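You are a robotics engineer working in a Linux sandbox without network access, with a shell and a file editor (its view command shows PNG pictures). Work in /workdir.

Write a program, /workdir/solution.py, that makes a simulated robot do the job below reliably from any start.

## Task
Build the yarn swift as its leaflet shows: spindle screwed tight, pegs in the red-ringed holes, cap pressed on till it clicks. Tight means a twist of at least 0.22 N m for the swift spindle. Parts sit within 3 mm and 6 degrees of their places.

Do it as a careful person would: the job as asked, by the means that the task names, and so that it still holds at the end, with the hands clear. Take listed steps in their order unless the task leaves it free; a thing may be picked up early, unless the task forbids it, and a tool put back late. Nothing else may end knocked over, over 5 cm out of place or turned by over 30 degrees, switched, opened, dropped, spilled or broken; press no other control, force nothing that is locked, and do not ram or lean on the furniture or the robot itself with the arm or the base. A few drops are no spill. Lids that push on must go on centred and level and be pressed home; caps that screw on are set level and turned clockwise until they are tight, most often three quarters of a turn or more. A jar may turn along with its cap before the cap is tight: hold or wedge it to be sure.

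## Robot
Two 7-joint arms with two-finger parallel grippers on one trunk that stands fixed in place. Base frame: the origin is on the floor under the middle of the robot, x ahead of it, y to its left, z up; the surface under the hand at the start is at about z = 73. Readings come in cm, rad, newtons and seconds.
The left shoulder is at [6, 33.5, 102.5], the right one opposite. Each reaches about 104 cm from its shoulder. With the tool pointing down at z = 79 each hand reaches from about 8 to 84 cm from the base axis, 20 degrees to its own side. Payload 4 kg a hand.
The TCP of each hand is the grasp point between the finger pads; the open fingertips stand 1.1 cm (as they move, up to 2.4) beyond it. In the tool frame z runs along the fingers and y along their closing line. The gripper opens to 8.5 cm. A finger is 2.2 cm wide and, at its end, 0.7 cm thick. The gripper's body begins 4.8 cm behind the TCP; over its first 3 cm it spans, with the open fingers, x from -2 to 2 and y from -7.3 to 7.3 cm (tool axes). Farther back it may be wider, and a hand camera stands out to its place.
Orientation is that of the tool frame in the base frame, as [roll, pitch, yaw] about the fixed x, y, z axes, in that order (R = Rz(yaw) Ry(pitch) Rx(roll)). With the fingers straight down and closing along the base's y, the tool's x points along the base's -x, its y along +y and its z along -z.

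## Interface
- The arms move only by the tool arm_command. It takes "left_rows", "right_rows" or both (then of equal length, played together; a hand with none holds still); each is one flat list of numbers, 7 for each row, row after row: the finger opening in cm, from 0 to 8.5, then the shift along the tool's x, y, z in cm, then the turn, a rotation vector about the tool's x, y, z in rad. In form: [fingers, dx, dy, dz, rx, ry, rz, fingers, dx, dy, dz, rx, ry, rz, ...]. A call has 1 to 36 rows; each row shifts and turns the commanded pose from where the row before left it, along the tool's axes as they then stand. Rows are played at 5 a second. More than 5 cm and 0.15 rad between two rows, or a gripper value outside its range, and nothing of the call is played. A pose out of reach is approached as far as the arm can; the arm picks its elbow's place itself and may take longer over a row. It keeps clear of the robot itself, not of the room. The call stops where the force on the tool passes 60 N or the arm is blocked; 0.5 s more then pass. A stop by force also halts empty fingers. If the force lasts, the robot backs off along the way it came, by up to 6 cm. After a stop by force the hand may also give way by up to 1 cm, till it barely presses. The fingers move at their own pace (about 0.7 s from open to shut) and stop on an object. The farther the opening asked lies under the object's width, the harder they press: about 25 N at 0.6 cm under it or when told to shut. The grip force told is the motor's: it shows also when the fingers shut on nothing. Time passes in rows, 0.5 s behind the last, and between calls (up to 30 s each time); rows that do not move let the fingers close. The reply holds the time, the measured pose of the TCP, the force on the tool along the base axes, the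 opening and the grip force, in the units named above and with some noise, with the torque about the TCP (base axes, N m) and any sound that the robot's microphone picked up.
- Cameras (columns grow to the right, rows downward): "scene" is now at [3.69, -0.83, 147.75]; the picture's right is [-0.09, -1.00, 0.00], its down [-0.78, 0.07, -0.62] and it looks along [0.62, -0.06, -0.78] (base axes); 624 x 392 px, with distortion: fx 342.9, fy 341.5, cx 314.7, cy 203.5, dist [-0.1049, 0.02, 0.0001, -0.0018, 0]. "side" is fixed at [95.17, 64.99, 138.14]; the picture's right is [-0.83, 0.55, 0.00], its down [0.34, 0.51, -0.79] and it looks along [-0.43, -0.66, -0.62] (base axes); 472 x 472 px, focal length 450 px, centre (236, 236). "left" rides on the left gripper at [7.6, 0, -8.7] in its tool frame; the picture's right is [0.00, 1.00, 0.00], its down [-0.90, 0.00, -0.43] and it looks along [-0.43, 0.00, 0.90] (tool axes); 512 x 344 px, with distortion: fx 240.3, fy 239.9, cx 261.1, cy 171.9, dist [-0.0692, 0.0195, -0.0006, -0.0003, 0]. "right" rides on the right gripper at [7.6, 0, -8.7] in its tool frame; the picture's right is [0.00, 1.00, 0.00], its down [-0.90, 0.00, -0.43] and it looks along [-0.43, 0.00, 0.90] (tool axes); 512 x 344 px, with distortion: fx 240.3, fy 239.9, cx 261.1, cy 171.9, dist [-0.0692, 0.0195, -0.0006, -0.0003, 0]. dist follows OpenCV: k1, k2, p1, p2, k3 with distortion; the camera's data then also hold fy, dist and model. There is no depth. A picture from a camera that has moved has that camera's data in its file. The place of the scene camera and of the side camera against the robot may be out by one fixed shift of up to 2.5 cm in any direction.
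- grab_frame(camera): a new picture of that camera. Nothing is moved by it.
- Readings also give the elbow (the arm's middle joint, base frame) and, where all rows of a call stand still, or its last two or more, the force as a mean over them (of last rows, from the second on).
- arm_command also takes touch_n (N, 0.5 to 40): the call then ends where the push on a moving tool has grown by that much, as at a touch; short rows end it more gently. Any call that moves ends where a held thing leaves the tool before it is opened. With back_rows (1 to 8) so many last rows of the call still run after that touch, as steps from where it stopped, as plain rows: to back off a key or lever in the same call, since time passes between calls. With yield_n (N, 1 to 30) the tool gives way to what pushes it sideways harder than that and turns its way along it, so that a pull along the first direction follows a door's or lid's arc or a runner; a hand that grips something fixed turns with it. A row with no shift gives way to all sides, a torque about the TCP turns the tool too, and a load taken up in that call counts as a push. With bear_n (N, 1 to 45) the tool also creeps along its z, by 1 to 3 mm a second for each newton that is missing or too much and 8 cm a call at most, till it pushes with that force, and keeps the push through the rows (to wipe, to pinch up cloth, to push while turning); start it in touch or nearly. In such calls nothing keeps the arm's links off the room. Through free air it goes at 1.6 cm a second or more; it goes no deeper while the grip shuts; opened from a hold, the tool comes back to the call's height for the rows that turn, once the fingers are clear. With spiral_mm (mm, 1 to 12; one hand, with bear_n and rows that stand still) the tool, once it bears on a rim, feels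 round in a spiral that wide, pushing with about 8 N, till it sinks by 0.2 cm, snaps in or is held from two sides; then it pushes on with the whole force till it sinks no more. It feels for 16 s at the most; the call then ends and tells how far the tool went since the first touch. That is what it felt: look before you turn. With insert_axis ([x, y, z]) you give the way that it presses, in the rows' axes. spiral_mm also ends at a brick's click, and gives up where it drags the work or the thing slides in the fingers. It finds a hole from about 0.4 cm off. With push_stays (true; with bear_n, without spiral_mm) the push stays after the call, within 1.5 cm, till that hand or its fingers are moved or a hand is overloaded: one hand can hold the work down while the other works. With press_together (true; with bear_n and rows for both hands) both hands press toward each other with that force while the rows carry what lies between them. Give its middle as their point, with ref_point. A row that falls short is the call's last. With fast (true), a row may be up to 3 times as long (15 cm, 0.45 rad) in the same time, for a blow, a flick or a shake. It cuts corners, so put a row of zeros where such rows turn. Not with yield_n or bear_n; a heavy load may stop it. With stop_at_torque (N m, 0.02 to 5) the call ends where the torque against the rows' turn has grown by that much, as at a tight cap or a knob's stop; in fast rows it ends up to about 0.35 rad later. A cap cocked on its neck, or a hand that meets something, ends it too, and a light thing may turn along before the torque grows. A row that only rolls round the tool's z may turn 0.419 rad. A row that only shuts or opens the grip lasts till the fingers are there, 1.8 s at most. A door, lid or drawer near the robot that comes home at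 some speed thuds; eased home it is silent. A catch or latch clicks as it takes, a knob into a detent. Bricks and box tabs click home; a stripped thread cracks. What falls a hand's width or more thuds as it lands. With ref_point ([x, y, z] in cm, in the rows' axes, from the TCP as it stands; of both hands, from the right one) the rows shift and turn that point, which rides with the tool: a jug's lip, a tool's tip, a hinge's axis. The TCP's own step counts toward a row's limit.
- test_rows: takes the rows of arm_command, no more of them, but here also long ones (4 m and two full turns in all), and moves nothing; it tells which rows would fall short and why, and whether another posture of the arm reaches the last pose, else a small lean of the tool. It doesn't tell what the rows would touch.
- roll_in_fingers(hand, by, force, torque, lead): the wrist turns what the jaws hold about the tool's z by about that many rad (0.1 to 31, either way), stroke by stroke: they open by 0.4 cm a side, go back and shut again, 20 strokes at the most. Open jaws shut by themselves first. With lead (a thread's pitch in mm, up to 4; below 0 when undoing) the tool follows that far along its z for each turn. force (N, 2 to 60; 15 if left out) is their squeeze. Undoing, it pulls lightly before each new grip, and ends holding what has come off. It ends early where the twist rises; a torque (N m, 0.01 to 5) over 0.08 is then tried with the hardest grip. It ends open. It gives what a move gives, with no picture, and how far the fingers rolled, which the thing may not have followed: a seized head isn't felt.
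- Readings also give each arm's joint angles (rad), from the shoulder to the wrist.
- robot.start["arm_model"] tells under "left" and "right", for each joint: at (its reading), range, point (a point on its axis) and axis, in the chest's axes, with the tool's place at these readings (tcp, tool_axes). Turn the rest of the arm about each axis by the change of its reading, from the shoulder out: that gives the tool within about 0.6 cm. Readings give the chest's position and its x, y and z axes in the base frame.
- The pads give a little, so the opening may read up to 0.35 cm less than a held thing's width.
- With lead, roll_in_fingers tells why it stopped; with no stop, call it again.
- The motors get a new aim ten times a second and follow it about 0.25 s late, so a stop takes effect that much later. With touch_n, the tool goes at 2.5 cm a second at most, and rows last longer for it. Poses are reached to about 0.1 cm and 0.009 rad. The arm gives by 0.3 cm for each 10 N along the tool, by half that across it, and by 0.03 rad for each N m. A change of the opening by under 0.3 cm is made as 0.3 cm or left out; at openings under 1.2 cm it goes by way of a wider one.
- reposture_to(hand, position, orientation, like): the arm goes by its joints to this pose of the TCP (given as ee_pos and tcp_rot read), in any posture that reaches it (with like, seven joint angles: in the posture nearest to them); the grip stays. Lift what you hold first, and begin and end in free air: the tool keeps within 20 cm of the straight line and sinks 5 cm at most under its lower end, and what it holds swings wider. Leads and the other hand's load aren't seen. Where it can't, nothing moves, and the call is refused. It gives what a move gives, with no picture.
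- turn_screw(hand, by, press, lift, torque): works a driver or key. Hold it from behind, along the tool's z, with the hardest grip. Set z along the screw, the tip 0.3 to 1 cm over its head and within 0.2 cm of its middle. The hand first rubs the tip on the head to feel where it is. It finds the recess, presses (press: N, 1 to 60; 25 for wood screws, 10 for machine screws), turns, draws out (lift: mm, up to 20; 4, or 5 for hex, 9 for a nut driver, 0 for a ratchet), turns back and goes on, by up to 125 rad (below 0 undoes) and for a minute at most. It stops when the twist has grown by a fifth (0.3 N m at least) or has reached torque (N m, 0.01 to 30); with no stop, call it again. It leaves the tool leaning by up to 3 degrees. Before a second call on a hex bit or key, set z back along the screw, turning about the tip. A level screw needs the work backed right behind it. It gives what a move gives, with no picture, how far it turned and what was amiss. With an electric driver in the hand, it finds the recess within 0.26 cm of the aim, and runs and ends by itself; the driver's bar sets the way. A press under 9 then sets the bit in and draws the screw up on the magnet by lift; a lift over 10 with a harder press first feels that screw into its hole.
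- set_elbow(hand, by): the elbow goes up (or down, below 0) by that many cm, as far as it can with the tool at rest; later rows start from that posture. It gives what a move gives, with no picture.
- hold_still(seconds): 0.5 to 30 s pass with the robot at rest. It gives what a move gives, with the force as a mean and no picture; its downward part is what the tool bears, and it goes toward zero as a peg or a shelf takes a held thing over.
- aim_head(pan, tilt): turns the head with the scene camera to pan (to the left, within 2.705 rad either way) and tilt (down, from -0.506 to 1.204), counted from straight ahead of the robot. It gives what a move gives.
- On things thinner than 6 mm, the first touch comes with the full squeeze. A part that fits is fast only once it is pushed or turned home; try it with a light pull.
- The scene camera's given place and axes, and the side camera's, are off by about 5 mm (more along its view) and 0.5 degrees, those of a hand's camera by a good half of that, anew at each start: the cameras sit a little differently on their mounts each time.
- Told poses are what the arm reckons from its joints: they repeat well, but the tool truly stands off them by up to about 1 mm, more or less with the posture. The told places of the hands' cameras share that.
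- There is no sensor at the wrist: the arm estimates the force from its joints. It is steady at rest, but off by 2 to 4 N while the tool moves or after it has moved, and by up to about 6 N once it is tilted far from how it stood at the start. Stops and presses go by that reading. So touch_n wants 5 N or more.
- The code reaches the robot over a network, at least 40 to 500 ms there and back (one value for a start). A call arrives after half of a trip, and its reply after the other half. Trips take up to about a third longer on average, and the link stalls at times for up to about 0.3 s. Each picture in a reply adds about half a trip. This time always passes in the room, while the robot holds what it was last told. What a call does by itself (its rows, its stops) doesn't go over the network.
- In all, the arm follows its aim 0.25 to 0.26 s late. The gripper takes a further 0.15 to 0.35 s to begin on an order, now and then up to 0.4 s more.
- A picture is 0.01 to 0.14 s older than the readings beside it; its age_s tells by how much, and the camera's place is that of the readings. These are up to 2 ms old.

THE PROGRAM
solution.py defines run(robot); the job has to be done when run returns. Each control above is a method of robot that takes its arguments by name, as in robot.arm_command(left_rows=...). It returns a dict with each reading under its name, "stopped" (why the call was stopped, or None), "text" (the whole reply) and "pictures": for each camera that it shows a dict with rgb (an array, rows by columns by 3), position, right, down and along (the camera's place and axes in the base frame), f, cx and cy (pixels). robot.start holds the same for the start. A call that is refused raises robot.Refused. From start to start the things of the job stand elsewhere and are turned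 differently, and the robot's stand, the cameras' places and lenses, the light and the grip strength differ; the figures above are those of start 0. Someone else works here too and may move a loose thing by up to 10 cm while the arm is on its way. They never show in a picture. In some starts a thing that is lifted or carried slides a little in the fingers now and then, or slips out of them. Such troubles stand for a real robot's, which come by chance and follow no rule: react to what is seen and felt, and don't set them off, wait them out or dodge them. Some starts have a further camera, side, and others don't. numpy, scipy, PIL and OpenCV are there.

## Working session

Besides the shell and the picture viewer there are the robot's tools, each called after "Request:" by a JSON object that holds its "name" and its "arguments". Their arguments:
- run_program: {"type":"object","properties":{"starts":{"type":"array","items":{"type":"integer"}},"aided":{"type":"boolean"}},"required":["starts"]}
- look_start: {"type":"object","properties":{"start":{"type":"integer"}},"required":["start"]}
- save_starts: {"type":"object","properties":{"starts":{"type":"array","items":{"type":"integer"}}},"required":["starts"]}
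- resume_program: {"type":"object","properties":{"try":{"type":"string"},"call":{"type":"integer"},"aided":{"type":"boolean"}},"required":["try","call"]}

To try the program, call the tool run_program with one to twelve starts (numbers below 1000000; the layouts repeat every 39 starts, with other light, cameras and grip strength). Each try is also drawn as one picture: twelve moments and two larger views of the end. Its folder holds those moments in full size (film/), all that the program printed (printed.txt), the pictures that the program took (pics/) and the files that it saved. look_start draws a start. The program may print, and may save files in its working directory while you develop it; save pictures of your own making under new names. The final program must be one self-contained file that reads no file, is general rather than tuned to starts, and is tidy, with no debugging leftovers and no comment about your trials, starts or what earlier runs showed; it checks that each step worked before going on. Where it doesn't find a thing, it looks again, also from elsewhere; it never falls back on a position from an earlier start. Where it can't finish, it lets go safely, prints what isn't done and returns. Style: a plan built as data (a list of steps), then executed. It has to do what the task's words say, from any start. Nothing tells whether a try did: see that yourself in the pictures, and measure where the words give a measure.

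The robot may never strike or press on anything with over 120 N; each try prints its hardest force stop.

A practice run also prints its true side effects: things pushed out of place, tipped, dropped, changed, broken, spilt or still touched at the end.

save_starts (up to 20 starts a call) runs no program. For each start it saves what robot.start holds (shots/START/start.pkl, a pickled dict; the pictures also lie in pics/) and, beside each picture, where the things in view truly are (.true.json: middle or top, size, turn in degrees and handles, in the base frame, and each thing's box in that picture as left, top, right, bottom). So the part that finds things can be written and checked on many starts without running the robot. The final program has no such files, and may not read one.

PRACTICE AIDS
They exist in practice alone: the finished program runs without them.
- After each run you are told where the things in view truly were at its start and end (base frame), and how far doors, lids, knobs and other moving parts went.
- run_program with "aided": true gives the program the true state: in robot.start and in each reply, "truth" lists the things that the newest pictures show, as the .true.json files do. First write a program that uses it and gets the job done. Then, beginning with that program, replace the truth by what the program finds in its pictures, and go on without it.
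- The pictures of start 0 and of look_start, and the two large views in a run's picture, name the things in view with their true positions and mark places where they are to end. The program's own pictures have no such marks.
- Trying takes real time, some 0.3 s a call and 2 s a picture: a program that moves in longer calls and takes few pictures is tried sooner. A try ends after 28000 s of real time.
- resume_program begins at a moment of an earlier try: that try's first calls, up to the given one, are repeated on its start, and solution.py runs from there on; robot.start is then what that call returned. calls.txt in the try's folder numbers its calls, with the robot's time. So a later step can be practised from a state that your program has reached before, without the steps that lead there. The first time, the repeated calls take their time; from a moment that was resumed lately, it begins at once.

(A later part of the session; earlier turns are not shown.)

```bash
cd /workdir && cat src/a_geometry.py src/b_kit.py src/c_vision.py
```

```text
"""Builds the yarn swift of the leaflet with two arms and their hand cameras.

Lengths are in cm and poses are 4 x 4 matrices in the robot's base frame. Parts are
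found by their colour, measured by fitting their edges, and measured again in the
fingers before they are mated. PLAN, at the end of the file, lists the steps.
"""
import re
from collections import Counter, namedtuple
from contextlib import suppress
from functools import lru_cache
from itertools import islice

import cv2
import numpy as np
from scipy.ndimage import maximum_filter1d
from scipy.spatial import ConvexHull, cKDTree
from scipy.spatial.transform import Rotation

X, Y, Z = np.eye(3)
DEG = np.pi / 180


class Setback(Exception):
    """Something did not go as expected; the step looks again and starts over."""


# ---------------------------------------------------------------- poses

def shift(offset):
    pose = np.eye(4)
    pose[:3, 3] = offset
    return pose


def turn(vector):
    pose = np.eye(4)
    pose[:3, :3] = Rotation.from_rotvec(np.asarray(vector, float)).as_matrix()
    return pose


def flat(x, y, z, yaw=0.0):
    return shift([x, y, z]) @ turn(Z * yaw)


def twist(six):
    return shift(six[:3]) @ turn(six[3:])


def inverse(pose):
    return np.linalg.inv(pose)


def carry(pose, points):
    return np.asarray(points) @ pose[:3, :3].T + pose[:3, 3]


def carry_each(poses, points):
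    return points @ np.swapaxes(poses[..., :3, :3], -1, -2) + poses[..., None, :3, 3]


def raised(pose, by):
    return shift(Z * by) @ pose


def place_of(pose):
    return pose[:3, 3]


def yaw_of(pose):
    return np.arctan2(pose[1, 0], pose[0, 0])


def rotation_vector(matrix):
    return Rotation.from_matrix(matrix[..., :3, :3]).as_rotvec()


def wrap(angle, period=2 * np.pi):
    return (angle + period / 2) % period - period / 2


def length(vectors):
    return np.linalg.norm(vectors, axis=-1)


def unit(vectors):
    return vectors / np.maximum(length(vectors), 1e-9)[..., None]


def circle(radius, z=0.0, count=24, x=0.0):
    angles = np.arange(count) * 2 * np.pi / count
    return np.c_[x + radius * np.cos(angles), radius * np.sin(angles), np.full(count, z)]


def lattice(*axes):
    return np.stack(np.meshgrid(*axes, indexing="ij"), -1).reshape(-1, len(axes))


# ---------------------------------------------------------------- shapes

class Solid:
    """A convex body, given by its corners."""

    def __init__(self, corners):
        self.corners = np.asarray(corners, float)
        self.hull = ConvexHull(self.corners)
        self.planes = np.unique(self.hull.equations.round(4), axis=0)
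        self.low, self.high = self.corners.min(0), self.corners.max(0)

    def distance(self, points):
        return (points @ self.planes[:, :3].T + self.planes[:, 3]).max(-1)

    def hides(self, eye, points, shrink):
        """Which of the points the body covers, seen from the eye."""
        near = eye @ self.planes[:, :3].T + self.planes[:, 3] + shrink
        far = points @ self.planes[:, :3].T + self.planes[:, 3] + shrink
        cut = near / np.where(np.abs(near - far) < 1e-9, 1e-9, near - far)
        enter = np.where(near > 0, np.where(far > 0, 2, cut), 0).max(1)
        leave = np.where((near <= 0) & (far > 0), cut, 1).min(1)
        return enter < leave

    def skin(self, spacing):
        """Points spread over the surface."""
        points = []
        for a, b, c in self.corners[self.hull.simplices]:
            n = int(max(length(b - a), length(c - a), length(c - b)) / spacing * 2) + 1
            u, v = lattice(range(n + 1), range(n + 1)).T / n
            points.append((a + u[:, None] * (b - a) + v[:, None] * (c - a))[u + v <= 1.001])
        points = np.vstack(points)
        _, first = np.unique(np.round(points / spacing), axis=0, return_index=True)
        return np.vstack([self.corners, points[first]])


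def box(xs, ys, zs):
    return Solid(lattice(xs, ys, zs))


def rod(*rings, count=12):
    """A turned body through (radius, height) rings."""
    return Solid(np.vstack([circle(r, z, count) for r, z in rings]))


def line(a, b, weight=1.0):
    """Samples of a straight edge: point, tangent and weight in each row."""
    a, b = np.asarray(a, float), np.asarray(b, float)
    count = max(2, int(length(b - a) / 0.25))
    inset = min(0.15 / length(b - a), 0.35)
    points = a + np.linspace(inset, 1 - inset, count)[:, None] * (b - a)
    return np.c_[points, np.tile(unit(b - a), (count, 1)), np.full(count, weight)]


def hoop(radius, z, x=0.0, weight=1.0):
    points = circle(radius, z, int(12 + radius * 16), x)
    return np.c_[points, unit(np.cross(Z, points - [x, 0, z])), np.full(len(points), weight)]


def bend(below, ring, above):
    """The hoop where two flanks of a turned body meet, with the normals of both in each row."""
    rows = hoop(*ring)
    outward = unit(rows[:, :3] * [1, 1, 0])
    return np.hstack([rows] + [outward * dz - Z * dr for dr, dz in np.diff([below, ring, above], axis=0)])


def outline(corners, weight=1.0):
    return np.vstack([line(a, b, weight) for a, b in zip(corners, np.roll(corners, -1, 0))])


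class Shape:
    """What a thing fills (solids), which edges it shows, and its turned profiles."""

    def __init__(self, solids, edges=(), profiles=()):
        self.solids = solids
        self.edges = np.vstack([np.empty((0, 7)), *edges])
        self.low = np.min([s.low for s in solids], 0)
        self.high = np.max([s.high for s in solids], 0)
        flanks = [line([r0, 0, z0], [r1, 0, z1]) for profile in profiles
                  for (r0, z0), (r1, z1) in zip(profile, profile[1:])]
        self.flanks = np.vstack([np.empty((0, 7)), *flanks])
        bends = [bend(*rings) for profile in profiles for rings in zip(profile, profile[1:], profile[2:])]
        self.bends = np.vstack([np.empty((0, 13)), *bends])

    @lru_cache(None)
    def skin(self, spacing=0.9):
        return np.vstack([solid.skin(spacing) for solid in self.solids])

    def distance(self, points, reach=4.0):
        result = np.full(len(points), reach)
        for solid in self.solids:
            near = ((points > solid.low - reach) & (points < solid.high + reach)).all(1)
            if near.any():
                result[near] = np.minimum(result[near], solid.distance(points[near]))
        return result

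    def contours(self, eye):
        """The fixed edges, and the outline of what is turned, as it is seen from the eye."""
        r, _, z, dr, _, dz, weight = self.flanks.T
        cosine = (r + dr * (eye[2] - z) / dz) / max(np.hypot(eye[0], eye[1]), 1e-6)
        seen = np.abs(cosine) < 0.95
        facing = (self.bends[:, 7:].reshape(-1, 2, 3) * (eye - self.bends[:, None, :3])).sum(2)
        rows = [self.edges, self.bends[facing.prod(1) < 0, :7]]
        for side in (1, -1):
            angle = np.arctan2(eye[1], eye[0]) + side * np.arccos(np.clip(cosine, -1, 1))
            c, s = np.cos(angle), np.sin(angle)
            rows.append(np.c_[r * c, r * s, z, dr * c, dr * s, dz, weight][seen])
        return np.vstack(rows)


class Thing:
    def __init__(self, kind, shape, pose):
        self.kind, self.shape, self.pose = kind, shape, pose

    def at(self, pose):
        return Thing(self.kind, self.shape, pose)

    def distance(self, points):
        return self.shape.distance(carry(inverse(self.pose), points))

    def hides(self, eye, points, shrink=0.04):
        back = inverse(self.pose)
        eye, points = carry(back, eye), carry(back, points)
        return np.any([solid.hides(eye, points, shrink) for solid in self.shape.solids], 0)


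# ---------------------------------------------------------------- the kit
# Bars lie along their x with the origin in the middle of the underside. Turned parts
# stand along their z with the origin on the face that they rest on when fitted.

BARS = ("dark arm", "pale arm", "cross bar", "foot")
BORE = 0.425
FOOT_HEIGHT, ARM_HEIGHT, WASHER_HEIGHT, CAP_HEIGHT = 2.0, 1.6, 0.4, 2.6
KNOB_HEIGHT, STUD, PIN, PIN_RADIUS = 3.4, 1.8, 3.4, 0.39
PIN_TOP = KNOB_HEIGHT + PIN
TENON, TENON_RADIUS, PEG_HEIGHT, RING_AT = 1.4, 0.36, 8.2, 14.0
SURFACE_GUESS, BOARD_THICKNESS = 73.0, 0.9


def bar(span, width, height, notch_up, holes=()):
    """A bar with a half-lap notch and a bore in its middle."""
    x, y, notch, middle = span / 2, width / 2, width / 2 + 0.04, height / 2
    back, face = (0, height) if notch_up else (height, 0)
    solids = [box((-x, -notch), (-y, y), (0, height)), box((notch, x), (-y, y), (0, height)),
              box((-notch - 0.2, notch + 0.2), (-y, y), (back, middle))]
    side = [(-x, back), (x, back), (x, face), (notch, face), (notch, middle),
            (-notch, middle), (-notch, face), (-x, face)]
    edges = [outline([(a, s * y, z) for a, z in side], 0.5) for s in (1, -1)]
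    edges += [line((a, -y, z), (a, y, z)) for a, z in side]
    edges.append(hoop(BORE, middle if notch_up else height, weight=2.0))
    for a in (s * hole for hole in holes for s in (1, -1)):
        edges += [hoop(r, height, a, 2.0) for r in ((BORE, 1.25) if abs(a) == RING_AT else (BORE,))]
    edges = np.vstack(edges)
    return Shape(solids, [edges[edges[:, 2] > 0.1]])


def turned(profiles, hoops):
    solids = [rod(a, b) for profile in profiles for a, b in zip(profile, profile[1:])]
    return Shape(solids, [hoop(*ring) for ring in hoops], profiles)


KNOB_PROFILE = [(1.87, 0), (2.03, 0.18), (2.03, KNOB_HEIGHT - 0.18), (1.84, KNOB_HEIGHT)]
PEG_PROFILE = [(0.88, 0), (0.89, 0.8), (0.63, 2.9), (0.62, 4.6), (0.89, 6.6), (0.88, 7.6), (0.55, PEG_HEIGHT)]
SHAPES = {
    "foot": bar(20, 3.4, FOOT_HEIGHT, True),
    "cross bar": bar(20, 3.4, FOOT_HEIGHT, False),
    "dark arm": bar(39, 3.0, ARM_HEIGHT, True, (10, RING_AT, 18)),
    "pale arm": bar(39, 3.0, ARM_HEIGHT, False, (10, RING_AT, 18)),
    "washer": turned([[(2.0, 0), (2.0, WASHER_HEIGHT)]],
                     [(1.99, WASHER_HEIGHT - 0.03), (2.0, 0), (0.48, WASHER_HEIGHT, 0, 2.0)]),
    "spindle": turned([[(PIN_RADIUS, -STUD), (PIN_RADIUS, 0)], KNOB_PROFILE,
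                       [(PIN_RADIUS, KNOB_HEIGHT), (PIN_RADIUS, PIN_TOP - 0.18), (0.25, PIN_TOP)]],
                      [KNOB_PROFILE[0], KNOB_PROFILE[-1], (0.35, -STUD), (0.25, PIN_TOP)]),
    "peg": turned([[(TENON_RADIUS, -TENON), (TENON_RADIUS, 0)], PEG_PROFILE],
                  [(0.87, 0), (0.3, -TENON), (0.55, PEG_HEIGHT, 0, 0.5)]),
    "cap": turned([[(1.28, 0), (1.28, 1.97), (1.0, 2.45)]], [(1.27, 0), (1.0, 2.45), (BORE, 0, 0, 2.0)]),
}
# Radius and middle height of the body that a turned part lies on.
BODIES = {"spindle": (2.05, KNOB_HEIGHT / 2), "peg": (0.9, PEG_HEIGHT / 2), "cap": (1.3, CAP_HEIGHT / 2)}

# The work board has its origin in the middle of its top, with x pointing away from the robot.
BOARD_HALF = np.array([29.0, 43.0])
BOARD_CORNERS = np.c_[BOARD_HALF * [(1, 1), (-1, 1), (-1, -1), (1, -1)], np.zeros(4)]
PEG_SOCKETS = lattice((-9.0, -1.0), (-25.0, -34.0))
SPINDLE_SOCKET, WASHER_POST = np.array([-4.0, 35.0]), np.array([-14.0, 35.0])
SOCKET_HEIGHT, POST_HEIGHT = 1.6, 0.8


def block(x, y, half, height):
    return box((x - half, x + half), (y - half, y + half), (0, height))


def board_shape():
    solids = [block(*at, 1.25, SOCKET_HEIGHT) for at in PEG_SOCKETS]
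    solids += [block(*SPINDLE_SOCKET, 1.2, 2.0), block(*WASHER_POST, 1.0, POST_HEIGHT)]
    return Shape(solids, [outline(BOARD_CORNERS)[::4]])


SHAPES["board"] = board_shape()
SHAPES["leaflet"] = Shape([Solid([(x, y, z) for x, z in ((-9.8, 0), (9.7, 0), (4.4, 26.6), (3.0, 26.6))
                                  for y in (-21, 21)])])
LEAFLET_AT = np.array([19.0, 0, 0])


# ---------------------------------------------------------------- the hand

FULL_OPENING = 8.5
CAMERA = np.array([[0, -0.9028, -0.4301, 7.6], [1, 0, 0, 0], [0, -0.4301, 0.9028, -8.65], [0, 0, 0, 1]])


def fingertip(opening):
    """How far the fingertips stand beyond the TCP."""
    return np.sqrt(5.7 ** 2 - (opening / 2 - 0.55) ** 2) - 3.24


@lru_cache(None)
def finger_shape(opening):
    y, tip = opening / 2, fingertip(opening)
    solids = []
    for s in (1, -1):
        solids.append(box((-1.1, 1.1), (s * y, s * (y + 0.75)), (tip - 3.75, tip)))
        solids.append(box((-0.8, 0.8), (s * (y + 0.7), s * (y + 1.4)), (tip - 4, tip - 0.6)))
        solids.append(box((-1.4, 1.4), (s * y, s * (y + 3)), (tip - 5.4, tip - 3.75)))
        elbow = -6.0 - 0.35 * opening
        solids.append(Solid([(x, s * a, z) for x in (-1.95, 1.95) for a, z in (
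            (y + 0.1, tip - 4), (y + 3, tip - 4.2), (6.5, elbow + 0.8), (6.2, elbow - 0.8), (0.8, -8))]))
    return Shape(solids)


PAD_EDGES = [((-1.1, 4.24, -2.5), (-1.1, 4.24, 0.5)), ((-0.6, 4.25, 1.07), (0.6, 4.25, 1.07)),
             ((1.0, 4.3, 0.81), (1.0, 4.9, 0.81)), ((1.1, 4.37, -2.5), (1.1, 4.37, 0.4)),
             ((1.1, 4.4, -2.7), (1.1, 4.9, -2.7)), ((1.1, 4.88, -2.5), (1.1, 4.88, 0.4))]
OPEN_PADS = Shape([box((-1, 1), (-1, 1), (-20, -18))],
                  [line(np.multiply(a, (1, s, 1)), np.multiply(b, (1, s, 1)), 3.0)
                   for a, b in PAD_EDGES for s in (1, -1)])
PALM = Shape([box((-2, 2), (-3.8, 3.8), (-9.5, -4.6)),
              rod((3.9, -9.5), (3.9, -22), (4.7, -27), (4.7, -35)),
              box((-5.6, -2.7), (-1.6, 1.6), (-11.8, -7.8)),
              box((3.5, 9.8), (-1.5, 1.5), (-12.2, -7.9)),
              box((3.5, 8), (-4.8, 4.8), (-15.8, -13.6))])


# ---------------------------------------------------------------- pictures

class View:
    """A hand camera's picture, freed of its distortion, where it was taken, and the hands in it."""

    def __init__(self, picture, mount, hands):
        lens = np.array([[picture["f"], 0, picture["cx"]],
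                         [0, picture.get("fy", picture["f"]), picture["cy"]], [0, 0, 1.0]])
        height, width = picture["rgb"].shape[:2]
        self.lens = lens + [[0, 0, 20], [0, 0, 12], [0, 0, 0]]
        u, v = cv2.initUndistortRectifyMap(lens, np.array(picture.get("dist", np.zeros(5)), float),
                                           None, self.lens, (width + 40, height + 24), cv2.CV_32FC1)
        self.image = cv2.remap(picture["rgb"].astype(np.float32), u, v, cv2.INTER_CUBIC,
                               borderMode=cv2.BORDER_REPLICATE)
        self.smooth = cv2.GaussianBlur(self.image, (0, 0), 0.6)
        self.inside = (u > 1) & (u < width - 2) & (v > 1) & (v < height - 2)
        told = shift(picture["position"])
        told[:3, :3] = Rotation.from_matrix(
            np.array([picture["right"], picture["down"], picture["along"]]).T).as_matrix()
        self.tool = told @ inverse(CAMERA)
        self.mount, self.hands = mount, hands

    @property
    def camera(self):
        return self.tool @ self.mount

    def project(self, points, camera=None):
        """Pixels and depths of points of the base frame."""
        local = carry(inverse(self.camera if camera is None else camera), points) @ self.lens.T
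        return local[..., :2] / np.maximum(local[..., 2:], 0.5), local[..., 2]

    def shadow(self, things, margin):
        """The pixels that the things cover, widened by a margin."""
        mask = np.zeros(self.inside.shape, np.uint8)
        for thing in things:
            for solid in thing.shape.solids:
                pixels, depth = self.project(carry(thing.pose, solid.corners))
                if (depth > 0.5).sum() > 2:
                    corners = pixels[depth > 0.5].clip(-4000, 4000).round().astype(np.int32)
                    cv2.fillConvexPoly(mask, cv2.convexHull(corners), 1)
        return cv2.dilate(mask, np.ones((2 * margin + 1,) * 2, np.uint8)) > 0


def facing(view, point):
    """A frame at the point whose z runs along the line of sight."""
    along = unit(point - place_of(view.camera))
    return shift(point) @ turn(unit(np.cross(Z, along)) * np.arccos(along[2]))


def sample(image, pixels):
    pixels = pixels.astype(np.float32)
    return cv2.remap(image, pixels[..., 0], pixels[..., 1], cv2.INTER_LINEAR)


# ---------------------------------------------------------------- fitting edges

Edges = namedtuple("Edges", "points normals weights pixels offsets strengths")


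def visible_edges(view, thing, blockers):
    """The thing's edge samples that show clearly in the view: points, pixels, normals, weights."""
    eye = place_of(view.camera)
    rows = thing.shape.contours(carry(inverse(thing.pose), eye))
    points = carry(thing.pose, rows[:, :3])
    pixels, depth = view.project(points)
    ahead, _ = view.project(carry(thing.pose, rows[:, :3] + 0.05 * rows[:, 3:6]))
    normals = unit(ahead - pixels)[:, ::-1] * [1, -1]
    keep = (depth > 3) & (length(ahead - pixels) > 0.012 * view.lens[0, 0] / np.maximum(depth, 1))
    keep &= sample(view.inside.astype(np.float32), pixels[None])[0] > 0.99
    keep[keep] = ~thing.hides(eye, points[keep], 0.06)
    for other in blockers:
        keep[keep] = ~other.hides(eye, points[keep], -0.12 if other.kind == "fingers" else 0.06)
    rows, points, pixels, normals = rows[keep], points[keep], pixels[keep], normals[keep]
    weights = rows[:, 6].copy()
    a, b = cKDTree(pixels).query_pairs(3.5, output_type="ndarray").T
    gap = np.abs(((pixels[a] - pixels[b]) * normals[a]).sum(1))
    crowded = (np.abs((normals[a] * normals[b]).sum(1)) > 0.97) & (gap > 0.6) & (gap < 2.6)
    weights[np.r_[a[crowded], b[crowded]]] *= 0.15
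    return rows[:, :3], pixels, normals, weights


def seek_edges(view, thing, blockers, reach):
    """Looks across each visible edge of the thing for the steps in the picture."""
    points, pixels, normals, weights = visible_edges(view, thing, blockers)
    if len(points) < 4:
        return None
    steps = np.arange(-reach - 1.5, reach + 1.6, 0.5)
    across = pixels[:, None] + steps[:, None] * normals[:, None]
    along = normals[:, None, ::-1] * [0.7, -0.7]
    colours = sum(sample(view.smooth, across + k * along) for k in (-1, 0, 1)) / 3
    slope = length(colours[:, 4:] - colours[:, :-4]) / 2
    before, peak, after = slope[:, :-2], slope[:, 1:-1], slope[:, 2:]
    bend = np.minimum(before - 2 * peak + after, -1e-6)
    offsets = steps[3:-3] + 0.25 * (before - after) / bend
    strength = np.where((peak > before) & (peak >= after), np.clip((peak - 2.5) / 10, 0, 1), 0)
    strength *= np.sqrt(peak / np.maximum(peak.max(1, keepdims=True), 1e-6))
    best = np.argsort(-strength, 1)[:, :3 + reach // 4]
    return Edges(points, normals, weights, pixels, np.take_along_axis(offsets, best, 1),
                 np.take_along_axis(strength, best, 1))


def match(edges, slid, slack):
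    """For samples slid along their normals: the miss to the likeliest step, and its support."""
    misses = edges.offsets - slid[..., None]
    support = edges.strengths / (1 + (misses / slack) ** 2) ** 2
    best = support.argmax(-1)[..., None]
    return np.take_along_axis(misses, best, -1)[..., 0], np.take_along_axis(support, best, -1)[..., 0]


# A sight is one thing in one view. Each of its links names an unknown twist, given in a
# frame, that moves the thing (sign 1) or the camera (sign -1).
Sight = namedtuple("Sight", "view thing blockers links")
Link = namedtuple("Link", "unknown frame sign")


def unknown(spreads, spread, frame, sign=1):
    """Adds an unknown twist with that prior spread to the list, and returns a link to it."""
    spreads.append(spread)
    return Link(len(spreads) - 1, frame, sign)


def group_links(spreads, things, spread, frame):
    """Links for things that move as one, but for the play of a bar in another's notch."""
    whole = unknown(spreads, spread, frame)
    return [[unknown(spreads, (0.02, 0.02, 0, 0, 0, 0.015), thing.pose), whole] if n and thing.kind in BARS else [whole]
            for n, thing in enumerate(things)]


def moved(sight, values):
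    """A sight's thing as it stands against its view, with the unknown twists applied."""
    pose = sight.thing.pose
    for link in sight.links:
        motion = twist(values[link.unknown])
        pose = link.frame @ (motion if link.sign > 0 else inverse(motion)) @ inverse(link.frame) @ pose
    return sight.thing.at(pose)


def sliding(sight, edges, values):
    """How far the twists have slid each sample along its normal, and how fast they do so."""
    view = sight.view
    points = carry(moved(sight, values).pose, edges.points)
    pixels, depth = view.project(points)
    rate = edges.normals @ view.lens[:2]
    rate[:, 2] -= (edges.normals * pixels).sum(1)
    rate = rate / depth[:, None] @ view.camera[:3, :3].T
    jacobian = np.zeros((len(points), len(values), 6))
    for link in sight.links:
        parts = rate, np.cross(points - place_of(link.frame), rate)
        jacobian[:, link.unknown] = link.sign * np.hstack([part @ link.frame[:3, :3] for part in parts])
    return ((pixels - edges.pixels) * edges.normals).sum(1), jacobian.reshape(len(points), -1)


def scan(sights, spreads, reach):
    """Of many twists drawn within the spreads, those under which most edge is borne out."""
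    spreads, random = np.array(spreads, float), np.random.default_rng(0)
    best, found = np.zeros_like(spreads), []
    for sight in sights:
        edges = seek_edges(sight.view, sight.thing, sight.blockers, reach)
        if edges is not None:
            found.append((edges, sliding(sight, edges, best)[1]))
    singly = [(np.eye(len(spreads))[n, :, None], 2.0) for n in reversed(range(len(spreads)))]
    for scale, slack in [(1.0, 3.5), (0.4, 2.5)] + singly + [(0.15, 2.0)]:
        trials = best + scale * spreads * random.normal(size=(400,) + spreads.shape)
        trials[0] = best
        total = -0.3 * ((trials / np.maximum(spreads, 1e-6)) ** 2).sum((1, 2))
        for edges, jacobian in found:
            total += match(edges, trials.reshape(400, -1) @ jacobian.T, slack)[1] @ edges.weights
        best = trials[total.argmax()]
    return best


def adjust(sights, spreads, reaches):
    """Finds the twists, with the given prior spreads, that lay the edges on the pictures.

    Edges are sought within each of the reaches in turn, in pixels. Returns the twists,
    and for each sight the amount of edge that is borne out and the amount that should show.
    """
    prior = 1 / np.maximum(np.ravel(spreads), 1e-5) ** 2
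    values = np.zeros((len(spreads), 6))
    for reach in reaches:
        if reach > 6:
            values = scan(sights, spreads, reach)
            continue
        found = [seek_edges(s.view, moved(s, values), s.blockers, reach) for s in sights]
        for slack in (reach * 0.6, reach * 0.45, reach * 0.3):
            normal, pull = np.diag(prior), -prior * values.ravel()
            for sight, edges in zip(sights, found):
                if edges is not None:
                    slid, jacobian = sliding(sight, edges, values)
                    miss, support = match(edges, slid, slack)
                    weighted = jacobian.T * (support * edges.weights / max(slack, 1.0))
                    normal += weighted @ jacobian
                    pull += weighted @ miss
            values += np.linalg.solve(normal, pull).reshape(-1, 6)
    scores = np.zeros((len(sights), 2))
    for score, sight, edges in zip(scores, sights, found):
        if edges is not None:
            support = match(edges, sliding(sight, edges, values)[0], 1.5)[1]
            score[:] = support @ edges.weights, edges.weights.sum()
    return values, scores
```

```bash
cd /workdir && cat src/d_finding.py src/e_arm.py
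```

```text
# ---------------------------------------------------------------- finding things by colour

# Mean and spread of log(red / green), log(blue / green) and log(green), against the board's.
TINTS = {
    "board": ((0, 0, -0.1), (0.08, 0.08, 0.6)),
    "foot": ((0.46, -0.29, 0.2), (0.07, 0.07, 0.25)),
    "cross bar": ((0.67, -0.23, -0.05), (0.08, 0.1, 0.25)),
    "dark arm": ((0.47, -0.01, -0.25), (0.08, 0.08, 0.3)),
    "pale arm": ((0.3, -0.09, 0.48), (0.1, 0.07, 0.16)),
    "washer": ((0.2, 0.15, 0.62), (0.08, 0.08, 0.22)),
    "spindle": ((0.5, -0.08, -0.45), (0.09, 0.1, 0.45)),
    "peg": ((0.71, -0.32, -0.35), (0.09, 0.11, 0.4)),
    "cap": ((1.13, 0.09, -0.5), (0.18, 0.12, 0.45)),
}
# Length, width and height of the patch of its colour that a lying part shows from above.
PATCHES = {
    "foot": (20, 3.4, 2.0), "cross bar": (20, 3.4, 2.0), "dark arm": (39, 3.0, 1.6),
    "pale arm": (39, 3.0, 1.6), "washer": (3.4, 3.4, 0.8), "spindle": (3.4, 3.4, 2.1),
    "peg": (8.0, 1.4, 0.9), "cap": (2.4, 2.4, 1.3),
}
# A bar's patch tells its line well, but less well where along it the bar lies.
SLIDES = (0, 1.5, -1.5, 3, -3, 4.5, -4.5)
MAP_STEP = 0.5
MAP = np.stack(np.meshgrid(np.arange(5, 115, MAP_STEP), np.arange(-80, 80, MAP_STEP), indexing="ij"), -1)


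def likeness(view, kind):
    """For each pixel, how like the colour of that kind of thing it is, from 0 to 1."""
    red, green, blue = np.moveaxis(np.log(np.maximum(view.smooth, 0) + 8), -1, 0)
    tints = np.stack([red - green, blue - green, green], -1)
    board = (tints[..., 0] < -0.04) & (tints[..., 1] < -0.05) & (view.smooth[..., 1] > 35)
    if board.mean() < 0.02:
        return np.zeros_like(red)
    mean, spread = np.float32(TINTS[kind])
    return np.exp(-0.5 * (((tints - np.median(tints[board], 0) - mean) / spread) ** 2).sum(-1))


def colour_at(points, kind, views, covers):
    """How like the kind's colour the points look, and how well they are seen."""
    total, weight = np.zeros((2,) + points.shape[:-1], np.float32)
    for view in views:
        pixels, depth = view.project(points)
        free = view.inside & ~view.shadow(view.hands + covers, 2)
        seen = sample(free.astype(np.float32), pixels) * (depth > 3) * (30 / np.maximum(depth, 15)) ** 2
        total += seen * sample(likeness(view, kind), pixels)
        weight += seen
    return total / np.maximum(weight, 1e-6), np.minimum(weight * 5, 1)


def patches(kind, size, height, yaws, views, covers, count=2):
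    """The places (x, y, yaw) where a rectangle of the kind's colour shows best."""
    like, seen = colour_at(np.dstack([MAP, np.full(MAP.shape[:2], height)]), kind, views, covers)
    like = like * seen + 0.2 * (1 - seen)
    half = np.array(size) / 2
    span = np.arange(-int(length(half + 3) / MAP_STEP), int(length(half + 3) / MAP_STEP) + 1) * MAP_STEP
    x, y = np.meshgrid(span, span, indexing="ij")
    scores = []
    for yaw in yaws:
        c, s = np.cos(yaw), np.sin(yaw)
        out = np.maximum(np.abs(c * x + s * y) - half[0], np.abs(c * y - s * x) - half[1])
        inner, rim = np.clip(0.5 - out / MAP_STEP, 0, 1), (out > 0.9) & (out < 2.4)
        scores.append(cv2.filter2D(like, -1, inner / inner.sum() - 0.7 * rim / rim.sum()))
    best, turns, found = np.max(scores, 0), np.argmax(scores, 0), []
    while len(found) < count and best.max() > (0.15 if not found else 0.7 * found[0][0]):
        cell = np.unravel_index(best.argmax(), best.shape)
        found.append((best[cell], (*MAP[cell], yaws[turns[cell]])))
        best[length(MAP - MAP[cell]) < 3] = 0
    return [place for _, place in found]


def lying(kind, x, y, z, yaw):
    """The pose of a turned part on its side, with the middle of its body over x, y."""
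    radius, middle = BODIES[kind]
    return flat(x, y, z + radius, yaw) @ turn(Y * np.pi / 2) @ shift(-Z * middle)


def ways_to_rest(kind, x, y, z, yaw):
    """The poses in which a part may rest, given where its colour shows."""
    upright = flat(x, y, z, yaw)
    if kind in BARS:
        return [upright]
    if kind == "washer":
        return [upright, shift(Z * POST_HEIGHT) @ upright]
    if kind == "peg":
        return [lying(kind, x, y, z, yaw + a) for a in (0, np.pi)]
    on_side = [lying(kind, x, y, z, a) for a in np.arange(0, 360, 20) * DEG]
    if kind == "spindle":
        return on_side + [shift(Z * 2.0) @ upright]
    return on_side + [upright, upright @ shift(Z * CAP_HEIGHT) @ turn(X * np.pi)]


def middle_of(thing):
    return carry(thing.pose, (thing.shape.low + thing.shape.high) / 2)


def refit(things, views, others, spread, reaches):
    """The one motion that fits the things to the views, and the share and amount of edge that bear it out."""
    frame, spreads = shift(middle_of(things[0])), []
    linked = list(zip(things, group_links(spreads, things, spread, frame)))
    sights = [Sight(view, thing, view.hands + others + [t for t in things if t is not thing], links)
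              for view in views for thing, links in linked]
    values, scores = adjust(sights, spreads, reaches)
    amount, expected = scores.sum(0)
    return frame @ twist(values[0]) @ inverse(frame), amount / max(expected, 1.0), amount


Fit = namedtuple("Fit", "thing share amount merit")


def fitted(thing, views, others, reaches):
    """A resting thing, slid and turned to fit the views."""
    motion, share, amount = refit([thing], views, others, (0.6, 0.6, 0, 0, 0, 0.15), reaches)
    return Fit(thing.at(motion @ thing.pose), share, amount, amount * share ** 2)


def least_share(kind):
    """The share of its edges that a thing must show, to count as seen."""
    return 0.55 if kind in BARS else 0.4


def best_fit(kind, guesses, views, others, possible=lambda thing: True):
    """Of several lists of poses, the pose that the views bear out best, fitted to them; None if none is."""
    def ranked(fits):
        return sorted(fits, key=lambda fit: -fit.merit)

    fits = []
    for poses in guesses:
        things = [Thing(kind, SHAPES[kind], pose) for pose in poses]
        if len(things) > 4:
            things = [fit.thing for fit in ranked(fitted(thing, views, others, (5,)) for thing in things)[:4]]
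        new = [fitted(thing, views, others, (12, 4, 3, 2)) for thing in things]
        fits = ranked(fits + [fit for fit in new if fit.amount > 15 and possible(fit.thing)])
        if fits and fits[0].share > 0.7:
            break
    return fits[0].thing if fits and fits[0].share > least_share(kind) - 0.1 else None


def on_board(board, points, margin=0.0):
    local = carry(inverse(board.pose), points)
    return (np.abs(local[..., :2]) < BOARD_HALF - margin).all(-1)


def find_board(views, top):
    """The green board, as the rectangle of its size that holds the most green."""
    like, seen = colour_at(np.dstack([MAP, np.full(MAP.shape[:2], top)]), "board", views, [])
    green = cv2.morphologyEx((like * seen > 0.4).astype(np.uint8), cv2.MORPH_OPEN, np.ones((3, 3)))
    if green.sum() * MAP_STEP ** 2 < 1500:
        return None
    places = patches("board", 2 * BOARD_HALF, top, np.arange(-15, 16, 1.5) * DEG, views, [], 1)
    return best_fit("board", [[flat(x, y, top, yaw)] for x, y, yaw in places], views, [])


def find(kind, views, board, others, lift=0.0):
    """A part of that kind, that high over the board, that is none of the others; or None."""
    if kind == "peg":
        for x, y in PEG_SOCKETS:
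            pose = board.pose @ shift([x, y, SOCKET_HEIGHT])
            shaft = carry(pose, np.outer(np.arange(1, 7.5, 0.5), Z))[None]
            like, seen = colour_at(shaft, kind, views, [t for t in others if t.kind != "peg"])
            if (like * seen).mean() > 0.3 and all(t.distance(shaft[0]).min() > 0 for t in others):
                return best_fit(kind, [[pose]], views, others + [board])
    top = board.pose[2, 3] + lift
    span, width, height = PATCHES[kind]
    yaws = np.arange(0, 180, 120 / span if span > width else 180) * DEG
    guesses = []
    for x, y, yaw in patches(kind, (span, width), top + height, yaws, views, others):
        for on in {bool(on_board(board, [x, y, top], margin)) for margin in (-2.5, 2.5)}:
            poses = ways_to_rest(kind, x, y, top if on else top - BOARD_THICKNESS, yaw)
            guesses += [[pose @ shift(X * along) for pose in poses] for along in SLIDES[:7 if kind in BARS else 1]]

    def borne(thing):
        sunk = carry(thing.pose, thing.shape.skin())[:, 2].min() < top - 0.5
        return sunk != on_board(board, middle_of(thing), -0.5 if sunk else -1.0)

    return best_fit(kind, guesses, views, others + [board], borne)


def rough_mount(views):
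    """Where the camera sits on the hand, by the open finger pads in its views."""
    sights = [Sight(view, Thing("pads", OPEN_PADS, view.tool), [], [Link(0, view.camera, -1)])
              for view in views]
    values, _ = adjust(sights, [(0.3, 0.3, 0.4, 0, 0, 0.005)], (20, 4, 3, 2))
    return views[0].mount @ twist(values[0])


def calibrate(views_by_hand, bars, others):
    """How each camera sits on its hand, from the bars and the open finger pads in its views.

    Returns the mounts, and the height by which the bars truly lie above where they were found.
    """
    spreads = [(0.15,) * 3 + (0.006,) * 3] * 2 + [(0, 0, 0.15, 0, 0, 0)]
    spreads += [(1, 1, 0.02, 0.001, 0.001, 0.05)] * len(bars)
    sights = []
    for hand, views in enumerate(views_by_hand):
        for view in views:
            mount = Link(hand, view.camera, -1)
            links = [Link(2, np.eye(4), 1), Link(len(spreads), view.tool, -1), mount]
            spreads.append((0.04,) * 3 + (0.001,) * 3)
            sights.append(Sight(view, Thing("pads", OPEN_PADS, view.tool), [], [mount]))
            for n, thing in enumerate(bars):
                blockers = view.hands + others + [b for b in bars if b is not thing]
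                sights.append(Sight(view, thing, blockers, [Link(3 + n, thing.pose, 1)] + links))
    values, _ = adjust(sights, spreads, (5, 4, 3, 2, 2))
    return [views[0].mount @ twist(value) for views, value in zip(views_by_hand, values)], values[2, 2]


# ---------------------------------------------------------------- arms

ROW_SHIFT, ROW_TURN, CALL_ROWS = 4.5, 0.14, 36
EASY_POSTURE = np.array([0.1, 0.65, -0.6, 1.5, 0.35, 1.1, 2.0])
DOWN = np.diag([-1.0, 1, -1, 1])


def pointing(place, yaw, lean=0.0, lean_to=0.0):
    """A tool pose with the fingers down, their tips leaned towards the direction lean_to."""
    axis = np.array([np.sin(lean_to), -np.cos(lean_to), 0])
    return shift(place) @ turn(axis * lean) @ turn(Z * yaw) @ DOWN


def sweep(start, goal, about_tool=False, long_way=False, step=ROW_SHIFT, per_row=1):
    """Evenly spaced poses after start up to goal, turning about the vertical or the tool."""
    change = goal[:3, :3] @ start[:3, :3].T
    axis = start[:3, 2] if about_tool else Z
    swung = change @ axis
    swing = unit(np.cross(axis, swung)) * np.arccos(np.clip(axis @ swung, -1, 1))
    spin = rotation_vector(turn(-swing)[:3, :3] @ change) @ axis
    if long_way:
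        spin -= np.copysign(2 * np.pi, spin)
    if not about_tool:
        swing = turn(-Z * spin)[:3, :3] @ swing
    way = place_of(goal) - place_of(start)
    count = per_row * int(max(length(way) / step, np.hypot(spin, length(swing)) / ROW_TURN) + 1)
    poses = []
    for part in np.arange(1, count + 1) / count:
        turns = turn(swing * part), turn(axis * spin * part)
        pose = (turns[0] @ turns[1] if about_tool else turns[1] @ turns[0]) @ start
        pose[:3, 3] = place_of(start) + way * part
        poses.append(pose)
    return poses


class Chain:
    """An arm's joints, to tell beforehand what it can reach. Works on batches of postures."""

    def __init__(self, model, chest):
        self.at = np.array(model["at"])
        self.low, self.high = np.array(model["range"]).T
        self.points = carry(chest, model["point"])
        self.axes = unit(np.array(model["axis"]) @ chest[:3, :3].T)
        tool = shift(model["tcp"])
        tool[:3, :3] = Rotation.from_matrix(np.transpose(model["tool_axes"])).as_matrix()
        self.tool = chest @ tool
        self.shoulder = self.points[1]

    def forward(self, joints):
        """The tool's poses, and the joints' points and axes."""
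        pose = np.tile(np.eye(4), (len(joints), 1, 1))
        step, points, axes = pose.copy(), [], []
        for point, axis, angles in zip(self.points, self.axes, (joints - self.at).T):
            points.append(pose[:, :3, :3] @ point + pose[:, :3, 3])
            axes.append(pose[:, :3, :3] @ axis)
            cross = np.cross(np.eye(3), axis)
            step[:, :3, :3] = (np.eye(3) + np.sin(angles)[:, None, None] * cross
                               + (1 - np.cos(angles))[:, None, None] * (cross @ cross))
            step[:, :3, 3] = point - step[:, :3, :3] @ point
            pose = pose @ step
        return pose @ self.tool, np.stack(points, 1), np.stack(axes, 1)

    def approach(self, joints, goals, rounds, ease):
        """Postures that reach the goals, drawn towards the easy one, and by how much they miss."""
        for _ in range(rounds):
            tool, points, axes = self.forward(joints)
            error = np.c_[(goals - tool)[:, :3, 3] / 30,
                          rotation_vector(goals[:, :3, :3] @ tool[:, :3, :3].transpose(0, 2, 1))]
            miss = length(error) * 30
            error /= np.maximum(length(error) / 0.7, 1)[:, None]
            rates = np.concatenate([np.cross(axes, tool[:, None, :3, 3] - points) / 30, axes], 2)
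            drift = ease * (EASY_POSTURE - joints) * [0, 0, 1, 0, 0, 0, 0]
            error -= (drift[:, None] @ rates)[:, 0]
            gains = np.linalg.solve(rates.transpose(0, 2, 1) @ rates + 1e-3 * np.eye(6), error[..., None])
            joints = joints + drift + (rates @ gains)[..., 0]
            joints[:, 3] = np.maximum(joints[:, 3], 0.12)
        return joints, miss

    def strain(self, joints, miss):
        """A cost that grows as a posture nears the ends of its joints, and is infinite beyond."""
        room = np.minimum(joints - self.low, self.high - joints)
        cost = (np.maximum(1 - room / [0.4, 0.3, 0.4, 0.5, 0.4, 0.35, 0.6], 0) ** 2).sum(1) * 4
        return np.where((miss < 0.1) & (room > 0.1).all(1), cost, np.inf)

    def solve(self, goals):
        """Easy postures for the goals, and their strain."""
        goals = np.asarray(goals)
        joints = np.tile(EASY_POSTURE, (len(goals), 1))
        rolled = np.linalg.solve(self.forward(joints[:1])[0], goals)
        joints[:, 6] += np.arctan2(rolled[:, 1, 0] - rolled[:, 0, 1], rolled[:, 0, 0] + rolled[:, 1, 1])
        joints, _ = self.approach(joints, goals, 7, 0.5)
        joints, miss = self.approach(joints, goals, 4, 0.0)
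        joints[:, 6] = wrap(joints[:, 6])
        return joints, self.strain(joints, miss)

    def can_follow(self, joints, poses):
        """Whether the arm gets along the poses from that posture, without winding up its wrist."""
        joints = joints[None]
        for pose in poses[::2] + poses[-1:]:
            joints, miss = self.approach(joints, pose[None], 3, 0.1)
            beyond = np.maximum(self.low - joints, joints - self.high)[0]
            if miss[0] > 1.0 or (beyond > [0, 0, 0, 0, 0, 0.05, 0.3]).any():
                return False
        return True


class Arm:
    """One arm with its hand: what it was told, what it reads, and what it holds."""

    def __init__(self, robot, side):
        self.robot, self.side = robot, side
        self.sign = 1 if side == "left" else -1
        chest = shift(robot.start["chest position"])
        chest[:3, :3] = np.transpose(robot.start["chest axes"])
        self.chain = Chain(robot.start["arm_model"][side], chest)
        self.mount = CAMERA
        self.other = self.held = self.held_name = self.destination = None
        self.heard_click = False
        self.take_in(robot.start, True)
        self.opening = min(self.width, FULL_OPENING)

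    def take_in(self, reply, anew):
        """Keeps a reply's readings; anew says that the arm now aims where it stands."""
        def read(name):
            return np.array(reply[f"{self.side}_{name}"], float)

        self.pose = shift(read("ee_pos"))
        self.pose[:3, :3] = Rotation.from_euler("xyz", read("tcp_rot")).as_matrix()
        self.joints, self.width = read("joint angles"), float(read("width"))
        self.force, self.moment = read("wrist_force"), read("moment")
        self.stopped = reply["stopped"]
        self.heard_click |= bool(re.search("heard:.*(snap|click)", reply["text"]))
        if anew or self.stopped:
            self.aim = self.pose

    def call(self, control, **arguments):
        """One of the robot's controls that moves the hand by itself."""
        self.take_in(getattr(self.robot, control)(hand=self.side, **arguments), True)

    def rows_through(self, poses):
        rows = []
        for pose in poses:
            step = inverse(self.aim) @ pose
            rows += [self.opening, *place_of(step), *rotation_vector(step)]
            self.aim = pose
        return [float(number) for number in rows]

    def fell_short(self):
        off = inverse(self.aim) @ self.pose
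        if length(place_of(off)) > 1.0 or length(rotation_vector(off)) > 0.08:
            self.aim = self.pose
            return True
        return bool(self.stopped)

    def go(self, goal, step=ROW_SHIFT, **options):
        """A straight move that comes to rest."""
        return play({self: sweep(self.aim, goal, step=step) + [goal]}, **options)

    def contorted(self):
        """Whether the arm stands far from the easy posture for its pose, as with a flipped wrist."""
        return np.abs(self.joints - self.chain.solve([self.aim])[0][0])[:6].max() > 1.1

    def unwind(self, goal):
        """Goes to the goal by the joints, if the posture is far from the easy one there."""
        easy = self.chain.solve([goal])[0][0]
        if self.contorted() or abs(self.joints[6] - easy[6]) > 3:
            self.call("reposture_to", position=place_of(goal).tolist(), like=easy.tolist(),
                      orientation=Rotation.from_matrix(goal[:3, :3]).as_euler("xyz").tolist())

    def fingers(self, opening):
        self.opening = float(np.clip(opening, 0, FULL_OPENING))
        play({self: [self.aim]})

    def grips(self, width):
        """Whether the fingers stand as they do on a thing that wide."""
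        return abs(self.width - width + 0.1) < 0.45

    def look(self):
        picture = self.robot.grab_frame(camera=self.side)["pictures"][self.side]
        own = [thing for thing in self.body() if thing.kind != "palm"]
        return View(picture, self.mount, own + self.other.body())

    def body(self):
        """The hand as it stands, and what it holds."""
        things = [Thing("fingers", finger_shape(round(self.width, 1)), self.pose),
                  Thing("palm", PALM, self.pose)]
        return things + ([self.held.at(self.pose @ self.held.pose)] if self.held else [])


def play(moves, **options):
    """Moves each arm through its poses, one to a row. Tells whether they got to the last."""
    count = max(map(len, moves.values()))
    moves = {arm: poses + poses[-1:] * (count - len(poses)) for arm, poses in moves.items()}
    for first in range(0, count, CALL_ROWS):
        rows = {f"{arm.side}_rows": arm.rows_through(poses[first:first + CALL_ROWS])
                for arm, poses in moves.items()}
        reply = next(iter(moves)).robot.arm_command(**rows, **options)
        for arm in moves:
            arm.take_in(reply, "bear_n" in options)
        if any([arm.fell_short() for arm in moves]):
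            return False
    return True


def fly(moves):
    """Plays a long move, after which the arms aim anew from where they have got to."""
    arrived = play(moves)
    for arm in moves:
        arm.aim = arm.pose
    return arrived
```

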